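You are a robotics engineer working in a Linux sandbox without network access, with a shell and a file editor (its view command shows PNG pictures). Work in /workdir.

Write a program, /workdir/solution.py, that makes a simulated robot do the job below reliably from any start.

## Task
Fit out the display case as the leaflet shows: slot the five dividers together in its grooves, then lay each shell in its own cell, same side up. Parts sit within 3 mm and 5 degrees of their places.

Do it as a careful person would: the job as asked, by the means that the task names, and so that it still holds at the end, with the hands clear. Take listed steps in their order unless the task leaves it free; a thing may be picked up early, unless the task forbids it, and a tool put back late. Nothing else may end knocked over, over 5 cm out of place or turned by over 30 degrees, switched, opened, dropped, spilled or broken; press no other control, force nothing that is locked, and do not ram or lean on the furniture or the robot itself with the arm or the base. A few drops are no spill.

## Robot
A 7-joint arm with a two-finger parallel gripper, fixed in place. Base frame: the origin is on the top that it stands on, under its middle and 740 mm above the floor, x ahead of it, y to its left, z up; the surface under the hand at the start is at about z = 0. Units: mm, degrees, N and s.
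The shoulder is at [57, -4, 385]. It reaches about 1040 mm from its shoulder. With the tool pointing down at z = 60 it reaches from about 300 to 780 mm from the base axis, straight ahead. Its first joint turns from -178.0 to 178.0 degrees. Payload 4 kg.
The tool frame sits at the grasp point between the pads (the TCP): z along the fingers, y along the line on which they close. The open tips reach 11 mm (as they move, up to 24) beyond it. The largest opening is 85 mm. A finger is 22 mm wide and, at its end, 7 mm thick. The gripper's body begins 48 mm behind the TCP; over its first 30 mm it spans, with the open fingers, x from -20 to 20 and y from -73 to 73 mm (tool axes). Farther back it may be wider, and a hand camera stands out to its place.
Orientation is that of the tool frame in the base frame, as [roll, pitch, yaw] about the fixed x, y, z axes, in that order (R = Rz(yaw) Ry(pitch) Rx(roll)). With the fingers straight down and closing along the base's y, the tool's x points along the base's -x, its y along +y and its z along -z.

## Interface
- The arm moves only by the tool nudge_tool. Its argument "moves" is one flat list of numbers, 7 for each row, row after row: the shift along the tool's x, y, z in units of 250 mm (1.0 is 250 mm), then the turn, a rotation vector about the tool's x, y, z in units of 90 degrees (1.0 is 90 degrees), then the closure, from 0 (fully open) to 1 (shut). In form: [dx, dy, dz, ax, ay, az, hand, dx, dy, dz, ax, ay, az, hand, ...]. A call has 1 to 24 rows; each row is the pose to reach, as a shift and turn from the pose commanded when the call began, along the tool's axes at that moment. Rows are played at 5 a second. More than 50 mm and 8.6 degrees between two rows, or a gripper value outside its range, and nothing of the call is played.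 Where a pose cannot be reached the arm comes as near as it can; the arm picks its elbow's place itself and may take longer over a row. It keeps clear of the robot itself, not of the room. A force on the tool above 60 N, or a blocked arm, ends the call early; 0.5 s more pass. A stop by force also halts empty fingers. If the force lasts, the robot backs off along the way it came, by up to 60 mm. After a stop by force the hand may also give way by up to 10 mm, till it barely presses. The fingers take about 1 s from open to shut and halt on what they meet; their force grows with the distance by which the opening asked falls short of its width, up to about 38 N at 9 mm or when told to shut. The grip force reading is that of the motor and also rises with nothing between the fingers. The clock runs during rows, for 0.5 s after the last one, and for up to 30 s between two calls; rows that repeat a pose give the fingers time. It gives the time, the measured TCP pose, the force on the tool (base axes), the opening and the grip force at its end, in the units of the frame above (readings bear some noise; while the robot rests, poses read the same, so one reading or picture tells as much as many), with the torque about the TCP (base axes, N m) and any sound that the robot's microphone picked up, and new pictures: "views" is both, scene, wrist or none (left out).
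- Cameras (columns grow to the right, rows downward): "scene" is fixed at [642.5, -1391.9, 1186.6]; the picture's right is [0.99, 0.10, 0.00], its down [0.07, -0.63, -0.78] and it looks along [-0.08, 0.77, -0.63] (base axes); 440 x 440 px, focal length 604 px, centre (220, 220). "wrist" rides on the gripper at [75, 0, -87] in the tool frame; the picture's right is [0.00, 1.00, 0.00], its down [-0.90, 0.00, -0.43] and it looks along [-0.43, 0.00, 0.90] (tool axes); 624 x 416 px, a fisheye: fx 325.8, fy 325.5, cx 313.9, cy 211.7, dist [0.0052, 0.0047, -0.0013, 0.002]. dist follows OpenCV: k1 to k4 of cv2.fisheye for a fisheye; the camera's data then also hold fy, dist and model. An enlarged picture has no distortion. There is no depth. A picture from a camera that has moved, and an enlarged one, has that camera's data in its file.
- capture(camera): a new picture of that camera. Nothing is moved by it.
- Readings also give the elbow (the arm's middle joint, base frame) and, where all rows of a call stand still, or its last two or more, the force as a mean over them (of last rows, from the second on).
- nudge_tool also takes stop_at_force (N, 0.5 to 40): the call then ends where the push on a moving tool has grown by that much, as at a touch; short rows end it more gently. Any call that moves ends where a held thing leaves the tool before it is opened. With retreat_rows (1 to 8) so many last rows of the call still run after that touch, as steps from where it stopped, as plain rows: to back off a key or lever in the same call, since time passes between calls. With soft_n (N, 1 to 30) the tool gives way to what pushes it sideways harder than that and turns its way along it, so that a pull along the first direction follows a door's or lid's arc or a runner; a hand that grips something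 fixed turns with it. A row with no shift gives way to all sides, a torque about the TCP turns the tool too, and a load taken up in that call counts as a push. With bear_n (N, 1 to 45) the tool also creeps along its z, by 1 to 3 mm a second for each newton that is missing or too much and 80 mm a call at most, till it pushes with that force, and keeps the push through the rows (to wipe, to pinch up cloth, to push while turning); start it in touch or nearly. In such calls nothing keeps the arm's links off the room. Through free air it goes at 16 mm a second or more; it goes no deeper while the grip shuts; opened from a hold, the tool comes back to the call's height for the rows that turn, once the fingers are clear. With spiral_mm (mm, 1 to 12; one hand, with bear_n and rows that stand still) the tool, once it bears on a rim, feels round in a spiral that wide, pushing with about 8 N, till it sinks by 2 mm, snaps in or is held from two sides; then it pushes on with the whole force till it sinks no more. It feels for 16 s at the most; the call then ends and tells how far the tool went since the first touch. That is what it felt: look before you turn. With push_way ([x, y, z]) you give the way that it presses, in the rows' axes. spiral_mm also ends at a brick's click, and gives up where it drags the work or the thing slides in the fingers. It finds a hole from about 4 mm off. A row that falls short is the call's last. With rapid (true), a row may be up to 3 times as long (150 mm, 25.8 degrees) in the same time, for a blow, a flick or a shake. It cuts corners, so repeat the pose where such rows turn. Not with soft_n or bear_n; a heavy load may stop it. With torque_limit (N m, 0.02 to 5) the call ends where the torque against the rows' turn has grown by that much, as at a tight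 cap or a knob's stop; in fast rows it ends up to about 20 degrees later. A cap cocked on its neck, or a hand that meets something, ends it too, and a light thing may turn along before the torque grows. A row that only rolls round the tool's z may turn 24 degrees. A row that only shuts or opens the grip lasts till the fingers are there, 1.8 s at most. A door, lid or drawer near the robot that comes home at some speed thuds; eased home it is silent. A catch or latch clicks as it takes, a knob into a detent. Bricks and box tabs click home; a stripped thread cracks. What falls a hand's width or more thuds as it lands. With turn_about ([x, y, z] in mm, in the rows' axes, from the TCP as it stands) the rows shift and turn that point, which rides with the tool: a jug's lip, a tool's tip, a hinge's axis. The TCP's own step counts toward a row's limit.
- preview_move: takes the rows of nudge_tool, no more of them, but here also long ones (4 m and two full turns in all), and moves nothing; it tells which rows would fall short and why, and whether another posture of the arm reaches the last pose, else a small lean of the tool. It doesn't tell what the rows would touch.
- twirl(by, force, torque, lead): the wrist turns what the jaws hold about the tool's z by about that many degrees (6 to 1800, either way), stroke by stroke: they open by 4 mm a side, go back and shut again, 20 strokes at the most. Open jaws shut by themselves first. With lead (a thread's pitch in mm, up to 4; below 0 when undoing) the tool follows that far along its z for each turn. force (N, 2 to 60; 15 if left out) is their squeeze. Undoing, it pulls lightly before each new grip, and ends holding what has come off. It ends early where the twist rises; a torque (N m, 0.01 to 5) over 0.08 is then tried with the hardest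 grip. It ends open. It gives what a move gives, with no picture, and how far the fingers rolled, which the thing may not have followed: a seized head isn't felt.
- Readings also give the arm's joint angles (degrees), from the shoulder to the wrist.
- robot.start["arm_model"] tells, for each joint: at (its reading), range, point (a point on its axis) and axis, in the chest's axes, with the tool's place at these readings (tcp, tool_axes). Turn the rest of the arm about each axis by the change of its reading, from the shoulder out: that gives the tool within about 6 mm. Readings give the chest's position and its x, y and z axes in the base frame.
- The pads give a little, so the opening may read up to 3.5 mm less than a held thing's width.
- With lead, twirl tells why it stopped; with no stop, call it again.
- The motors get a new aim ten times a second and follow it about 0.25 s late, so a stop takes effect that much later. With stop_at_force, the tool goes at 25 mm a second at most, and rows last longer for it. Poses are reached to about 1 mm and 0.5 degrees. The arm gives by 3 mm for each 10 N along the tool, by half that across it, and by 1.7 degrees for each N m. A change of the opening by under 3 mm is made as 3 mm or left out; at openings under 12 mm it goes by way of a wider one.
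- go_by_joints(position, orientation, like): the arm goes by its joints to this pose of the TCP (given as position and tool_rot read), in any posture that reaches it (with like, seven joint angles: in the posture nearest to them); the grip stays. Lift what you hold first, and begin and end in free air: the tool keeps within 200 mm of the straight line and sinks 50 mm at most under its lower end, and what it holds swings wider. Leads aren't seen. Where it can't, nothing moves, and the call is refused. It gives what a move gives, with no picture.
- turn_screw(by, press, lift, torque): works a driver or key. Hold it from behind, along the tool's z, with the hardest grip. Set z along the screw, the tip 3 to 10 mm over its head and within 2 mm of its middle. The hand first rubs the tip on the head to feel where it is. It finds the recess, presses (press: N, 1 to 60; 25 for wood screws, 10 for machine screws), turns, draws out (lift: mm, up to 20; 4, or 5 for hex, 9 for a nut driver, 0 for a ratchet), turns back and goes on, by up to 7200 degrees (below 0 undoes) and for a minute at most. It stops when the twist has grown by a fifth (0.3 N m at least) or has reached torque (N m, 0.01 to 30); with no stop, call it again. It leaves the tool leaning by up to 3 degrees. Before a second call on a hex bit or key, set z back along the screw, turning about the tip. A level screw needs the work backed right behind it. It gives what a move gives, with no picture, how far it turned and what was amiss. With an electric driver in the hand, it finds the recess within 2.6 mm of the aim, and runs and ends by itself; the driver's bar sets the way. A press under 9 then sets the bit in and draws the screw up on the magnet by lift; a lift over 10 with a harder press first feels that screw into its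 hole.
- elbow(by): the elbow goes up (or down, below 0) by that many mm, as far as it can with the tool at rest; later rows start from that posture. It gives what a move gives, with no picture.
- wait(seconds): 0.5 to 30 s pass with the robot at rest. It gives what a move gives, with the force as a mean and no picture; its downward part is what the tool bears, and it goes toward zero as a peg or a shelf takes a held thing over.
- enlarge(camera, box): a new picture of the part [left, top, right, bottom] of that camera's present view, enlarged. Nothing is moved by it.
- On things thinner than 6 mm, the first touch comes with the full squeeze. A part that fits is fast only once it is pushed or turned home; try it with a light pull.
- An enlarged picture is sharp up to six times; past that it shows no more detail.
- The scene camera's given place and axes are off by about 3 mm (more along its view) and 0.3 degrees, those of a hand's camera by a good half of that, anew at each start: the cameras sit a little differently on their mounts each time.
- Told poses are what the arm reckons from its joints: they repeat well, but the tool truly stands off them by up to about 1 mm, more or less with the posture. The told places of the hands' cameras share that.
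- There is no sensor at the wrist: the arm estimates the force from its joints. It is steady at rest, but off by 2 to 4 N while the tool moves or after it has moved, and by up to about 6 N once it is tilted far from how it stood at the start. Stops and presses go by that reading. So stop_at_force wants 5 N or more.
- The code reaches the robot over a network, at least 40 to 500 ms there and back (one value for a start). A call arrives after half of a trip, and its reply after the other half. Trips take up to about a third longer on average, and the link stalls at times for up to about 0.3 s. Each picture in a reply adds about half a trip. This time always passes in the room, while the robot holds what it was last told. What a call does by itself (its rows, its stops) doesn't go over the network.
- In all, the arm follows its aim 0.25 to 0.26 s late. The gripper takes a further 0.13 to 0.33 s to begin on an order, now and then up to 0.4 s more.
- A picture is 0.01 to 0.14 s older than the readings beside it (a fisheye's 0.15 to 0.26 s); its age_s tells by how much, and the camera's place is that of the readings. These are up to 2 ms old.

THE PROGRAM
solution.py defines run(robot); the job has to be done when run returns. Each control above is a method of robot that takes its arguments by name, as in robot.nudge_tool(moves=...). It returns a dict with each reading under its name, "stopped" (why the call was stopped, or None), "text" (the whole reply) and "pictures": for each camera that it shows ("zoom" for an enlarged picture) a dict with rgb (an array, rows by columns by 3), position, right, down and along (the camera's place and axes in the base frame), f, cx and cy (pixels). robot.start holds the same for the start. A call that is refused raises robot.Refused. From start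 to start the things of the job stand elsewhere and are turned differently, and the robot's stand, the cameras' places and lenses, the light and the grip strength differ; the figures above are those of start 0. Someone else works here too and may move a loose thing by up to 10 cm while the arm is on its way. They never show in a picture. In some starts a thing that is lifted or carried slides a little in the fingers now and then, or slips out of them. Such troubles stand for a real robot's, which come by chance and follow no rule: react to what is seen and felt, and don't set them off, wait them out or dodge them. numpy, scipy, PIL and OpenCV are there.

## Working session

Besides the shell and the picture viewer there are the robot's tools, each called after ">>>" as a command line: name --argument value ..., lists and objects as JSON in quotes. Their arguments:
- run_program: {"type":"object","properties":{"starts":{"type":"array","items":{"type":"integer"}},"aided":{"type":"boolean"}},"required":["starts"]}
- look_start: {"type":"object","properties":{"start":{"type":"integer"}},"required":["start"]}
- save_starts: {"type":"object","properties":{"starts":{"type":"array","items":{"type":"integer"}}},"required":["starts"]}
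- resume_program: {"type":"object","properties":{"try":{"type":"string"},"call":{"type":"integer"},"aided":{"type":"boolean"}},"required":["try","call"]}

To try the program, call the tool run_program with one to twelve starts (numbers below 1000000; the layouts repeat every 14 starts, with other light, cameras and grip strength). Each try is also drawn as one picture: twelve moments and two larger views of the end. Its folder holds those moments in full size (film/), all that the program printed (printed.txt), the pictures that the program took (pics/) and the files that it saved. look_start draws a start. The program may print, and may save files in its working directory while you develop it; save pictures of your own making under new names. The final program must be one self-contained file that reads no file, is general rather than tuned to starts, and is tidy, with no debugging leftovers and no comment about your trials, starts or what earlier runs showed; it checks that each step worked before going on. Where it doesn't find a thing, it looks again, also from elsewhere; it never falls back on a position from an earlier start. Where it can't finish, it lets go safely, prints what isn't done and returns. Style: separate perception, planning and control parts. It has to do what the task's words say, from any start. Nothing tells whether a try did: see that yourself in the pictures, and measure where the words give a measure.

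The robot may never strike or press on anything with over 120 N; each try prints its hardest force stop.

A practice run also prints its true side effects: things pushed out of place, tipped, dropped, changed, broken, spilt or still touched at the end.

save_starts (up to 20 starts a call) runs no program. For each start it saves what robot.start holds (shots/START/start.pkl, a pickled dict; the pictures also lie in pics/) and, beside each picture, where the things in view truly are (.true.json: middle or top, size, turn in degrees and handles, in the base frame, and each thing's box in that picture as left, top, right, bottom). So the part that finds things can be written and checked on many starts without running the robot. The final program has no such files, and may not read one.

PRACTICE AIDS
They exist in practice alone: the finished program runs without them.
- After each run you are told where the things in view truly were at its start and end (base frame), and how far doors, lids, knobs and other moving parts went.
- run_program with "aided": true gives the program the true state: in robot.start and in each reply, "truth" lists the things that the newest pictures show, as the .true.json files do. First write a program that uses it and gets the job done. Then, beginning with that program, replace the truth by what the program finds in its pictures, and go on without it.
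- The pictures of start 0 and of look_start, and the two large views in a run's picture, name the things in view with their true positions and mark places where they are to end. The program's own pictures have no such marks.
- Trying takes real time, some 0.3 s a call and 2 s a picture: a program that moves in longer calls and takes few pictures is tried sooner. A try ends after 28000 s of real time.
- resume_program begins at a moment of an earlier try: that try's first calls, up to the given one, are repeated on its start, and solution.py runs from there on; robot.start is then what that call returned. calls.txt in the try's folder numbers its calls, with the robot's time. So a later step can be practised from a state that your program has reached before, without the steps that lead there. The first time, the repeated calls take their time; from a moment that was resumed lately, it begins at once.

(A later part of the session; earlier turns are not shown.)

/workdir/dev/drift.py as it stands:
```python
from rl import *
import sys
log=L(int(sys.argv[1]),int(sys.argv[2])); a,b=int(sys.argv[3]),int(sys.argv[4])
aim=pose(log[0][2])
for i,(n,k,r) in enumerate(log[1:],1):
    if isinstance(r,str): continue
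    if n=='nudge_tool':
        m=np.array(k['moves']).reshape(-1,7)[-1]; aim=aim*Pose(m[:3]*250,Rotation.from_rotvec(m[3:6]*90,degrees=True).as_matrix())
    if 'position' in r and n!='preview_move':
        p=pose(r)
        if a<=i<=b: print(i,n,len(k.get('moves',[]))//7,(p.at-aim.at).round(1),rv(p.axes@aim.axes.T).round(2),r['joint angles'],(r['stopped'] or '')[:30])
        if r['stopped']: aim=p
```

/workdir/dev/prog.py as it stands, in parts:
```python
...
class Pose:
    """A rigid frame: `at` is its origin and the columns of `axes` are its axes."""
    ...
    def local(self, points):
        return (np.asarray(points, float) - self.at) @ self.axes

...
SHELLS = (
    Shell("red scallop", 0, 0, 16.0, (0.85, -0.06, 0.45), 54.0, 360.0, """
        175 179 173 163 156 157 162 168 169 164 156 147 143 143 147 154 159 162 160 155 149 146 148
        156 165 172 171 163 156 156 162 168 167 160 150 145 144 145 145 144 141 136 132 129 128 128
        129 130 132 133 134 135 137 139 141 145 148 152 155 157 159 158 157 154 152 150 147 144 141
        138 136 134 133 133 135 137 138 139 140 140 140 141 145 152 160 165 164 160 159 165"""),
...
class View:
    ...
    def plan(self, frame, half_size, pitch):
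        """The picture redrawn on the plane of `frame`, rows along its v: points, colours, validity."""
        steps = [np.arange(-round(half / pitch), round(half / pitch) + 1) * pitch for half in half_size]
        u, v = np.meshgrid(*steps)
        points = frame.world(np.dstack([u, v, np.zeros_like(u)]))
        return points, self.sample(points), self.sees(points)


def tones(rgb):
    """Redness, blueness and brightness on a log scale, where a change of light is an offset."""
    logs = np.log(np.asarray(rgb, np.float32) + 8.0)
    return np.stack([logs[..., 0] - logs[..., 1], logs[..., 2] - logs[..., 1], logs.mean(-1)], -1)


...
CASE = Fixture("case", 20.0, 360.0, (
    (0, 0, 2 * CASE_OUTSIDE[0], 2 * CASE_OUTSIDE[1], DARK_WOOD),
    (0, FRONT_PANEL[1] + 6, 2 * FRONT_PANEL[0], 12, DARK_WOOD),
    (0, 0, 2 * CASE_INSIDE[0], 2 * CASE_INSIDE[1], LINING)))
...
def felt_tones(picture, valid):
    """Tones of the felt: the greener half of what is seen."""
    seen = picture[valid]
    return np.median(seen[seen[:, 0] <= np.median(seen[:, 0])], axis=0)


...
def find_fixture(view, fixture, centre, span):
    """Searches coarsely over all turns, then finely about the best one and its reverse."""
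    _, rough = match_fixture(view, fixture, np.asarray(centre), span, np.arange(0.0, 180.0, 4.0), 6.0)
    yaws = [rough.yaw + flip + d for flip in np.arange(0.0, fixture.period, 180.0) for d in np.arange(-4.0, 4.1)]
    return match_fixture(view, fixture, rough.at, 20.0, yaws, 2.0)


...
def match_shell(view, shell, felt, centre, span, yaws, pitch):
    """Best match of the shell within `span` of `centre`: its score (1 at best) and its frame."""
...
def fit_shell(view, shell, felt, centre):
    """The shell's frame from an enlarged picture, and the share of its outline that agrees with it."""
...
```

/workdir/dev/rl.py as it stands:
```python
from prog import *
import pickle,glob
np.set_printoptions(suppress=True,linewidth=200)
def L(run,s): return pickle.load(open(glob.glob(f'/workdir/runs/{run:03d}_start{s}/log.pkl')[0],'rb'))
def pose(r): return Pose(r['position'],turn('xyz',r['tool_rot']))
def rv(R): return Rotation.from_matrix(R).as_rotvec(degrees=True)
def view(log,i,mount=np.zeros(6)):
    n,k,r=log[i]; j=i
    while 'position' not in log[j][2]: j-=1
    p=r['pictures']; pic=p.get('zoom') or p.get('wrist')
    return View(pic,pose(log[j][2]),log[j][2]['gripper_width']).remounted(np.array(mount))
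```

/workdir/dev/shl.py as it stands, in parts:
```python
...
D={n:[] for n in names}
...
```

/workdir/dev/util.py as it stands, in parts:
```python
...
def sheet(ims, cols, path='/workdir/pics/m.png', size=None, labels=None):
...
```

View /workdir/pics/m.png

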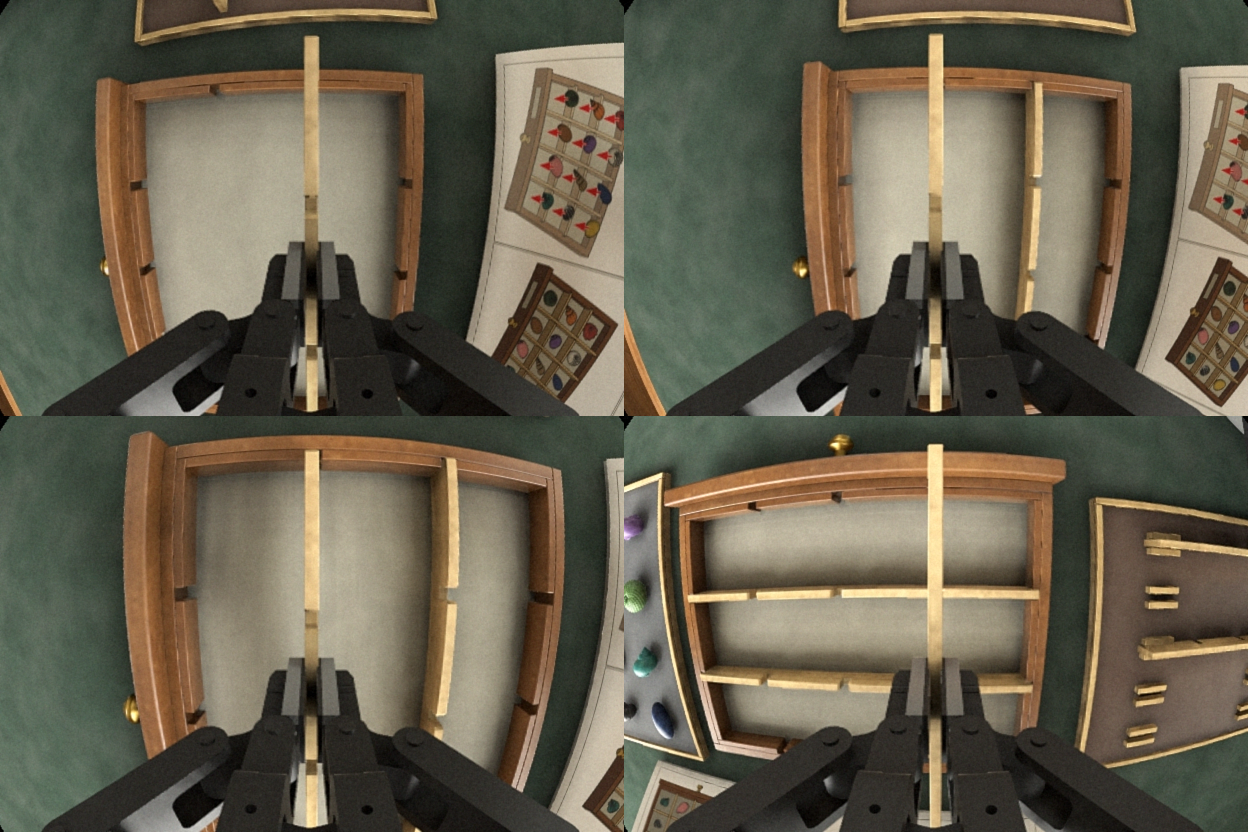

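```bash
cd /workdir/dev; cat > t_txt.py <<'E'
from rl import *
import re,collections
c=collections.Counter()
for run,s in ((18,203),(18,200)):
    log=L(run,s)
    for i,(n,k,r) in enumerate(log[1:],1):
        if isinstance(r,str): c['REF '+re.sub(r'[\d.]+','#',r)[:300]]+=1; continue
        if r.get('stopped'): c[re.sub(r'[\d.]+','#',r['stopped'])]+=1
for k,v in c.items(): print(v,k)
log=L(18,203); print(log[51][2]['text']); print(log[210][2]['text']); print(log[57][2]['text'])
E
python3 t_txt.py; python3 drift.py 18 203 44 70; sed -n 120,150p ../runs/018_start203/out.txt | cut -c1-200
```

```text
11 stopped in row #: the force on the tool changed by as much as was asked; the commanded pose now lies on the row's line, as far along as the tool got
1 stopped in row #: the force on the tool passed its limit at # N (the readings are from after the stop); the commanded pose is now the measured one
time_s: 70.0
position: [355.7, 329.3, 40.7]
tool_rot: [-180.0, -15.2, 179.7]
wrist_force: [-0.3, -2.2, 1.0]
ft_torque: [0.2, 0.0, -0.04]
gripper_width: 4.8
gripper_force: 38.7
joint angles: [25.4, 60.4, -25.6, 94.4, 18.5, 41.3, 123.4]
elbow: [391.9, 151.0, 595.0]
joints allow a turn about the tool's z of: [360.0, -90.0]
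chest position: [0.0, 0.1, 384.8]
chest axes: [[1.0, 0.0, 0.0], [0.0, 1.0, 0.0], [0.0, 0.0, 1.0]]
stopped in row 5: the force on the tool changed by as much as was asked; the commanded pose now lies on the row's line, as far along as the tool got
time_s: 259.1
position: [325.2, 298.5, 38.1]
tool_rot: [-179.8, -12.1, -90.2]
wrist_force: [-4.3, -2.1, 31.5]
ft_torque: [-0.43, 0.0, 0.02]
gripper_width: 4.8
gripper_force: 38.6
joint angles: [90.6, 71.5, 61.1, 107.2, -64.3, 56.7, -89.4]
elbow: [65.0, 401.1, 513.1]
joints allow a turn about the tool's z of: [90.0, -360.0]
chest position: [-0.1, 0.0, 384.8]
chest axes: [[1.0, 0.0, 0.0003], [0.0, 1.0, 0.0003], [-0.0003, -0.0003, 1.0]]
would fall short: row 11 (row 11: the arm would meet the robot's body; short by 27.0 mm and 0.0 degrees; no clear posture reaches the last pose from here; it does with the tool turned by [-14.0, -1.0, 4.0] degrees about the base axes)
44 nudge_tool 3 [-0.1  0.  -0.5] [0.   0.   0.07] [25.0, 58.1, -26.3, 94.7, 17.5, 43.3, 123.7] 
46 nudge_tool 3 [-0.2 -0.  -0.4] [0.   0.1  0.04] [25.0, 58.1, -26.3, 94.7, 17.5, 43.3, 123.6] 
48 nudge_tool 2 [-0.6  0.2 -0.2] [0.   0.1  0.04] [25.2, 58.9, -26.0, 94.6, 17.8, 42.6, 123.6] 
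49 nudge_tool 1 [-0.5  0.3 -0.2] [0.   0.1  0.04] [25.1, 58.9, -26.0, 94.6, 17.8, 42.5, 123.5] 
51 nudge_tool 5 [-0.1  0.2  5.5] [0.   0.   0.04] [25.4, 60.4, -25.6, 94.4, 18.5, 41.3, 123.4] stopped in row 5: the force on
52 nudge_tool 3 [-0.1 -0.1  0. ] [0. 0. 0.] [25.4, 60.4, -25.6, 94.4, 18.5, 41.3, 123.4] 
53 nudge_tool 6 [0.  0.4 0.1] [0.   0.   0.04] [23.1, 51.9, -29.7, 94.4, 16.0, 50.1, 123.4] 
54 nudge_tool 3 [-0.5 -0.1  0.9] [ 0.19  0.21 -0.2 ] [26.2, 41.0, -24.0, 105.7, 24.8, 38.6, 117.7] 
55 elbow 0 [-0.5  0.1  0. ] [ 0.19  0.21 -0.2 ] [32.5, 39.4, -14.2, 105.9, 14.7, 36.6, 126.7] 
56 nudge_tool 3 [-0.6  0.6  0. ] [ 0.01 -0.3  -0.1 ] [33.1, 39.2, -13.9, 106.1, 15.2, 36.2, 126.1] 
63 nudge_tool 8 [-0.3  0.6  0.6] [ 0.09 -0.1  -0.14] [33.0, 44.4, -30.5, 128.0, 0.6, 26.2, 123.3] 
65 nudge_tool 3 [-0.6  0.4  0.2] [ 0.09 -0.1  -0.09] [35.5, 52.8, -26.6, 128.2, 3.9, 17.8, 123.2] 
67 nudge_tool 1 [-0.5  0.5  0.4] [ 0.09 -0.1  -0.16] [35.5, 52.8, -26.6, 128.2, 3.9, 17.8, 123.2] 
68 nudge_tool 4 [-0.5  0.4 -0.3] [ 0.09  0.   -0.16] [36.6, 57.5, -24.6, 127.5, 5.6, 13.9, 123.3] 
69 nudge_tool 3 [-0.4  0.2  0.3] [ 0.09  0.   -0.16] [36.6, 57.4, -24.7, 127.5, 5.6, 14.0, 123.3] 
70 nudge_tool 4 [0.3 0.9 0.1] [ 0.09 -0.1  -0.16] [35.1, 52.9, -27.0, 128.1, 4.9, 17.9, 122.3] 
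[341 436s] overview 0.61 (array([384., 283.]), 179.5) (array([654., 293.]), 90.0) (array([ 75., 313.]), 92.0)
[345 444s]   spot red scallop 0.0 [158. 219.  16.]
[345 444s]   spot white cockle 0.21 [231. 473.  19.]
[345 444s]   spot blue mussel 0.01 [-78. 188.  16.]
[345 444s]   spot yellow clam 0.08 [155. 228.  16.]
[345 444s]   spot orange whelk 0.01 [145. 386.  18.]
[345 444s]   spot violet snail 0.01 [232. 471.  19.]
[345 444s]   spot cream turret 0.35 [155. 233.  16.]
[345 444s]   spot black periwinkle 0.16 [161. 217.  18.]
[345 444s]   spot green urchin 0.02 [-73. 379.  18.]
[345 444s]   spot tiger cowrie 0.11 [147. 386.  18.]
[345 444s]   spot pink conch 0.15 [235. 472.  19.]
[345 444s]   spot teal turban 0.01 [-71. 385.  19.]
[350 452s]    inspect red scallop [161.4 213.   16. ] 79.3 0.46 [  83.2   41.4   14.   126.6  -15.6   23.2 -147.2]
[354 456s]    inspect red scallop [268.  197.9  16. ] 88.1 0.46 [  58.2   45.    20.8  115.7  -24.2   33.9 -150.6]
[358 458s]    inspect red scallop [262.3 198.5  16. ] -16.7 0.58 [  60.3   44.3   20.5  117.8  -25.1   32.6 -151.7]
[358 458s] red scallop: it is not where it was
[362 460s]    inspect red scallop [261.7 198.5  16. ] -17.6 0.56 [  60.1   44.4   20.5  117.6  -25.    32.7 -151.5]
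[366 463s]    inspect red scallop [261.7 198.3  16. ] -14.9 0.59 [  60.1   44.4   20.5  117.4  -25.    32.9 -151.6]
[370 465s]    inspect red scallop [261.6 198.3  16. ] -14.9 0.52 [  60.1   44.4   20.5  117.4  -25.    32.8 -151.6]
[370 465s] red scallop: it is not where it was
[374 468s]    inspect red scallop [261.4 198.4  16. ] -15.6 0.57 [  59.9   44.4   20.5  117.5  -24.9   32.8 -151.4]
[378 470s]    inspect red scallop [262.  198.6  16. ] -16.6 0.53 [  60.2   44.4   20.6  117.4  -25.    32.8 -151.6]
[382 473s]    inspect red scallop [261.6 198.4  16. ] -15.9 0.56 [  60.    44.4   20.6  117.3  -25.    32.9 -151.5]
[382 473s] red scallop: it is not where it was
[386 475s]    inspect red scallop [261.6 198.2  16. ] -14.6 0.58 [  60.2   44.4   20.6  117.4  -25.    32.8 -151.6]
[390 478s]    inspect red scallop [262.  198.3  16. ] -16.0 0.55 [  60.1   44.4   20.5  117.6  -25.    32.7 -151.5]
[394 480s]    inspect red scallop [262.  198.4  16. ] -14.5 0.56 [  60.1   44.4   20.5  117.6  -25.    32.7 -151.5]
[394 480s] red scallop: it is not where it was
[394 480s] not done: red scallop
[398 486s]    inspect white cockle [239.6 481.9  19. ] -11.2 0.56 [  84.5   49.7    2.5   96.3   14.2   35.4 -104.8]
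```

```bash
cd /workdir/dev; cat leaf.py; cat > t_ov.py <<'E'
from rl import *
from util import sheet
ims=[];lab=[]
for run,s in ((18,203),(18,200),(14,105),(14,106),(14,110),(13,101)):
    log=L(run,s)
    i=[i for i,(n,k,r) in enumerate(log) if n=='capture' and k['camera']=='wrist'][0]
    ims.append(view(log,i).rgb); lab.append(s)
sheet(ims,2,labels=lab)
E
python3 t_ov.py
```

```text
from rl import *
from util import sheet
log=L(14,110); V=[view(log,i) for i in (68,69,70)]
k=624/500
# inner corners in the upright 500 px picture -> cell coordinates
px=np.array([[1058-1000,84],[1391-1000,82],[1394-1000,326],[1060-1000,332]])*k; px=623-px
uv=np.array([[-119.5,89],[119.5,89],[119.5,-89],[-119.5,-89]],np.float32)
H=cv2.getPerspectiveTransform(uv,px.astype(np.float32))
def topix(H,P):
    q=np.dstack([P[...,0],P[...,1],np.ones(P.shape[:-1])])@H.T; return q[...,:2]/q[...,2:]
def samp(H,P,j=0):
    q=topix(H,P)
    if j: q=(q-V[0].centre)/V[0].focal*V[j].focal+V[j].centre
    q=q.astype(np.float32); return cv2.remap(V[j].rgb,q[...,0],q[...,1],cv2.INTER_CUBIC)
# refine on the dividers' centre lines
for it in range(4):
    obs=[]
    a=np.arange(-6,6.01,.1)
    for u in (-61,0,61):
        for v in (-80,-61,-45,-15,0,15,45,61,80):
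            P=np.dstack([u+a[None]+0*np.arange(-4,5)[:,None],v+np.arange(-4,5)[:,None]+0*a[None]]); c=samp(H,P).mean(0); y=np.clip(c[:,0]-c[:,2]-60,0,None)
            obs.append((0,u,topix(H,np.array([[[u+(a*y).sum()/y.sum(),v]]]))[0,0]))
    for v in (-30.5,30.5):
        for u in (-105,-91,-75,-45,-30,-15,15,30,45,75,91,105):
            P=np.dstack([u+np.arange(-4,5)[:,None]+0*a[None],v+a[None]+0*np.arange(-4,5)[:,None]]); c=samp(H,P).mean(0); y=np.clip(c[:,0]-c[:,2]-60,0,None)
            obs.append((1,v,topix(H,np.array([[[u,v+(a*y).sum()/y.sum()]]]))[0,0]))
    G=np.linalg.inv(H); G/=G[2,2]; Q=np.array([o[2] for o in obs])[None]
    def res(g):
        P=topix(np.append(g,1).reshape(3,3),Q)[0]; return np.array([p[o[0]]-o[1] for p,o in zip(P,obs)])
    r=least_squares(res,G.ravel()[:8],x_scale='jac'); H=np.linalg.inv(np.append(r.x,1).reshape(3,3))
if __name__=='__main__':
    print(np.abs(r.fun).max(),r.fun.std())
    u,v=np.meshgrid(np.arange(-140,140.01,.25),np.arange(110,-135.01,-.25)); P=np.dstack([u,v])
    im=np.where((u<0)[...,None],samp(H,P,1),samp(H,P,2)); im0=samp(H,P)
    q=lambda j:(topix(H,P)-V[0].centre)/V[0].focal*V[j].focal+V[j].centre
    ok=lambda j:np.all((q(j)>1)&(q(j)<622),-1)
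    im=np.where(ok(1)[...,None],samp(H,P,1),np.where(ok(2)[...,None],samp(H,P,2),im0)).clip(0,255).astype(np.uint8)
    np.save('leaf.npy',im)
    for cu in (-91.5,-30.5,30.5,91.5):
        for cv in (-61,0,61): cv2.drawMarker(im,(int((cu+140)*4),int((110-cv)*4)),(0,255,255),cv2.MARKER_CROSS,12,1)
    sheet([im],1)
```

View /workdir/pics/m.png

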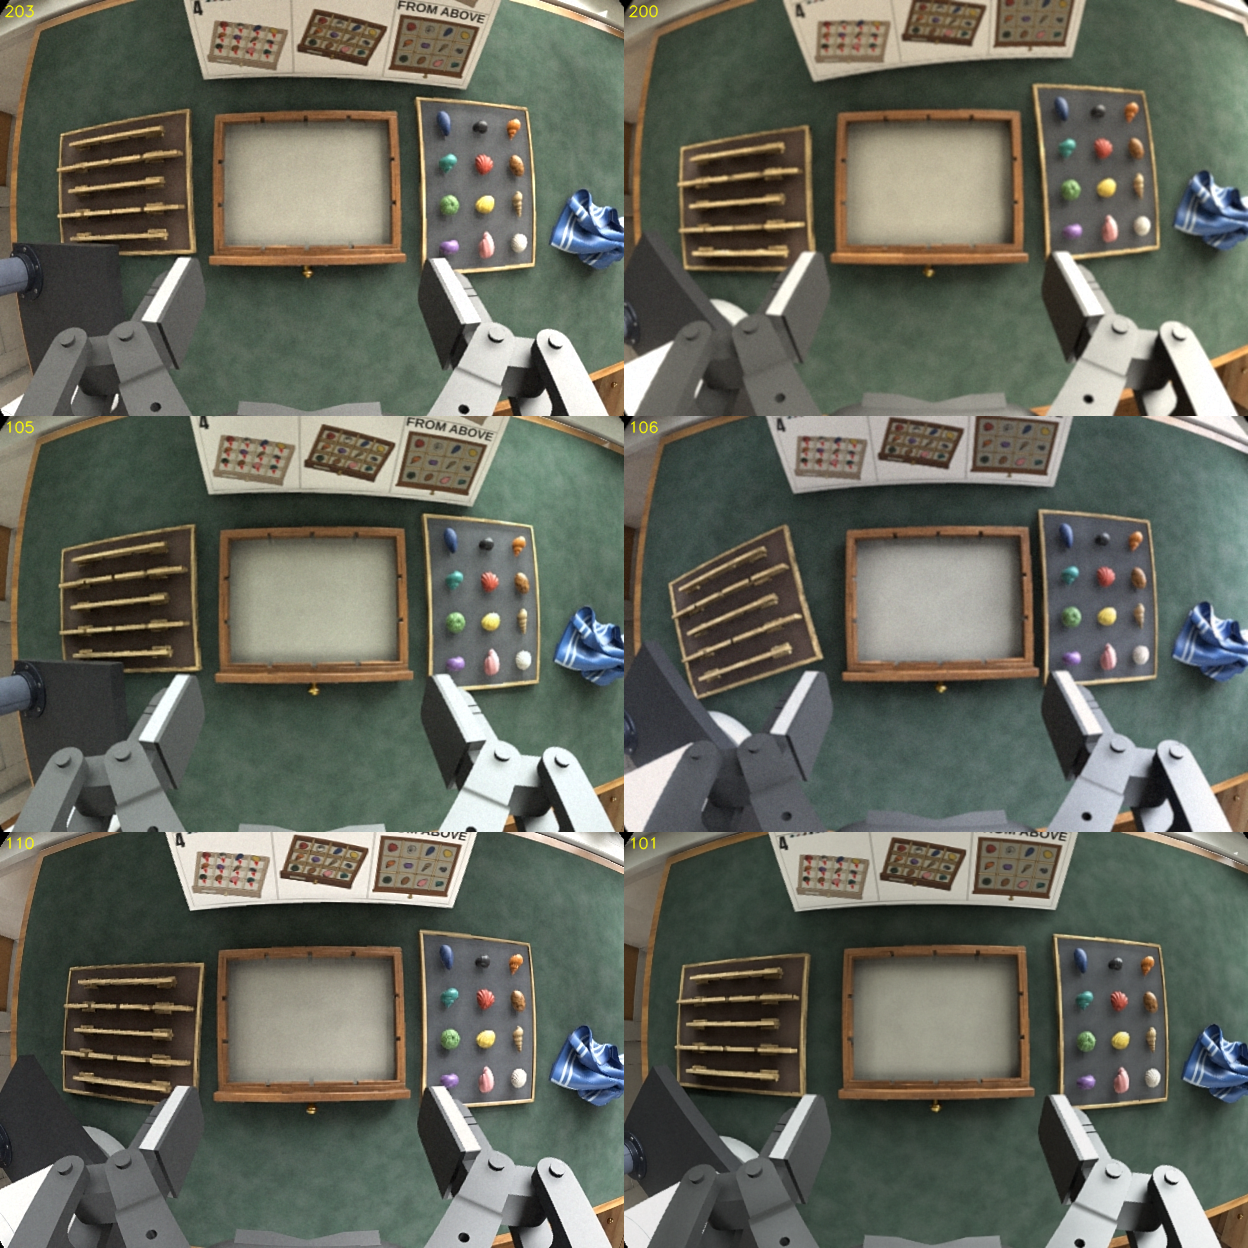

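```bash
cd /workdir/dev; cat > t_leaf.py <<'E'
from rl import *
from util import sheet,ray,hit
ims=[]
for run,s in ((18,203),(18,200),(14,105),(14,106),(14,110),(13,101)):
    log=L(run,s)
    i=[i for i,(n,k,r) in enumerate(log) if n=='capture' and k['camera']=='wrist'][0]
    v=view(log,i); pic=log[i][2]['pictures']['wrist']
    _,case=find_fixture(v,CASE,v.camera.at,160)
    pts,c,val=v.plan(case,(300,300),6); felt=felt_tones(tones(c),val)
    pts,c,val=v.plan(case*Pose([0,200,0]),(400,120),2.0)
    t=tones(c)-felt
    m=((t[...,2]>0.55)&(np.abs(t[...,0]-0.2)<0.17)&val).astype(np.uint8)
    m=cv2.morphologyEx(m,cv2.MORPH_OPEN,np.ones((3,3)))
    n,lab,st,_=cv2.connectedComponentsWithStats(m); k=1+st[1:,4].argmax()
    P=case.local(pts[lab==k])[:,:2].astype(np.float32)
    hull=cv2.approxPolyDP(cv2.convexHull(P),6,True)[:,0]
    print(s,np.median(t[lab==k],axis=0).round(2),hull.round().tolist())
    o=hull[np.argsort(hull[:,1])]; a,b=sorted(o[:2].tolist()); a=np.array([*a,0]); b=np.array([*b,0]); d=(b-a)/np.linalg.norm(b-a)
    eye=case.local(v.camera.at)
    for foot in (a,b):
        top=np.array([*min(o[2:].tolist(),key=lambda p:abs(p[0]-foot[0]*1.3)),0])
        nrm=np.cross(foot-eye,top-eye); w=np.cross(nrm,d); w*=np.sign(w[2]); print('  lean',np.degrees(np.arctan2(np.hypot(*w[:2]),w[2])).round(1))
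    ims+= [c[::-1],(lab==k)[::-1]*255.]
sheet(ims,2)
E
python3 t_leaf.py
```

```text
203 [0.19 0.03 0.8 ] [[348.0, 320.0], [-212.0, 316.0], [-162.0, 174.0], [262.0, 162.0]]
  lean 28.9
  lean 29.7
200 [0.19 0.05 0.91] [[274.0, 320.0], [-256.0, 316.0], [-188.0, 174.0], [236.0, 218.0]]
  lean 29.3
  lean 29.3
105 [0.19 0.04 0.89] [[358.0, 316.0], [-208.0, 320.0], [-160.0, 176.0], [266.0, 162.0]]
  lean 27.4
  lean 29.0
106 [0.19 0.03 0.81] [[242.0, 316.0], [-296.0, 320.0], [-232.0, 188.0], [190.0, 186.0]]
  lean 27.8
  lean 28.0
110 [0.18 0.06 1.1 ] [[296.0, 320.0], [-246.0, 316.0], [-192.0, 184.0], [234.0, 186.0]]
  lean 29.2
  lean 30.2
101 [0.19 0.06 1.03] [[254.0, 320.0], [-288.0, 318.0], [-228.0, 186.0], [196.0, 176.0]]
  lean 30.1
  lean 30.5
```

View /workdir/pics/m.png

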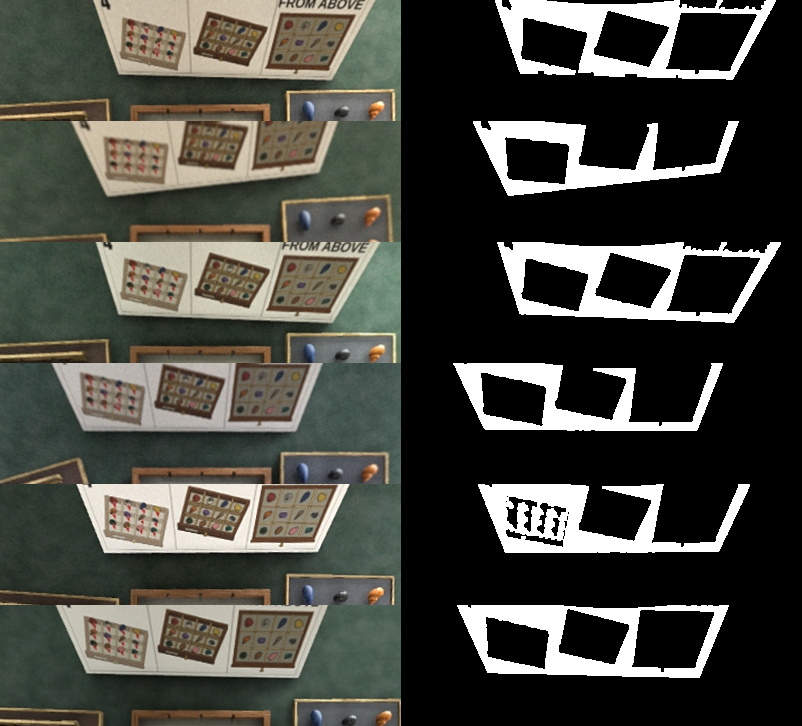

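```bash
cd /workdir/dev; cat > t_acc.py <<'E'
from shl import *
S=dict(zip(order,SHELLS)); felt=[]
def fe(log):
    i=[i for i,(n,k,r) in enumerate(log) if n=='capture' and k['camera']=='wrist'][0]; v=view(log,i)
    pts,c,val=v.plan(Pose([*v.camera.at[:2],0]),(300,300),6); return felt_tones(tones(c),val)
for s in (105,106,110): felt.append(fe(L(14,s)))
def both(z,sh,f,at):
    sc,fr=match_shell(z,sh,f,at,9.0,np.arange(0,sh.period,3.),0.4); g,sup=fit_shell(z,sh,f,at); return sc,sup
for n in order:
    o=f'{n:10s}'
    for k in range(3):
        z,f,v=D[n][k]; o+=' %.2f/%.2f'%both(z,S[n],felt[k],f.at)
    r=sorted([(both(D[m][0][0],S[n],felt[0],D[m][0][1].at),m) for m in order if m!=n])[::-1]
    print(o,' other:',*['%s %.2f/%.2f'%(m,*b) for b,m in r[:3]])
E
time python3 t_acc.py
```

```text
scallop    0.54/0.97 0.57/0.98 0.62/0.98  other: conch 0.01/0.53 cowrie 0.01/0.63 whelk 0.00/0.53
cockle     0.79/0.99 0.75/0.97 0.77/0.98  other: conch 0.26/0.56 clam 0.18/0.67 turret 0.14/0.54
mussel     0.64/0.99 0.59/1.00 0.62/0.99  other: periwinkle 0.02/0.64 snail 0.02/0.54 teal 0.01/0.47
clam       0.42/1.00 0.50/1.00 0.49/1.00  other: cowrie 0.09/0.67 urchin 0.05/0.59 whelk 0.04/0.61
whelk      0.43/1.00 0.51/1.00 0.55/1.00  other: cowrie 0.13/0.57 clam 0.03/0.62 turret 0.01/0.67
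snail      0.65/1.00 0.55/0.98 0.71/0.99  other: conch 0.04/0.49 periwinkle 0.02/0.57 cockle 0.02/0.63
turret     0.60/0.97 0.57/0.95 0.63/0.96  other: cowrie 0.17/0.53 clam 0.15/0.56 whelk 0.13/0.53
periwinkle 0.43/0.78 0.45/0.85 0.49/0.80  other: snail 0.18/0.68 clam 0.15/0.59 turret 0.14/0.62
urchin     0.61/0.97 0.56/0.97 0.65/0.98  other: clam 0.04/0.64 cockle 0.01/0.64 turret 0.01/0.59
cowrie     0.61/0.96 0.57/0.99 0.65/0.96  other: whelk 0.11/0.61 turret 0.09/0.63 clam 0.08/0.66
conch      0.56/1.00 0.49/0.96 0.59/1.00  other: cockle 0.26/0.61 turret 0.12/0.51 whelk 0.10/0.56
teal       0.57/0.99 0.55/0.94 0.64/1.00  other: urchin 0.01/0.62 mussel 0.00/0.66 periwinkle 0.00/0.64
real	1m55.597s
user	1m55.284s
sys	0m0.267s
```

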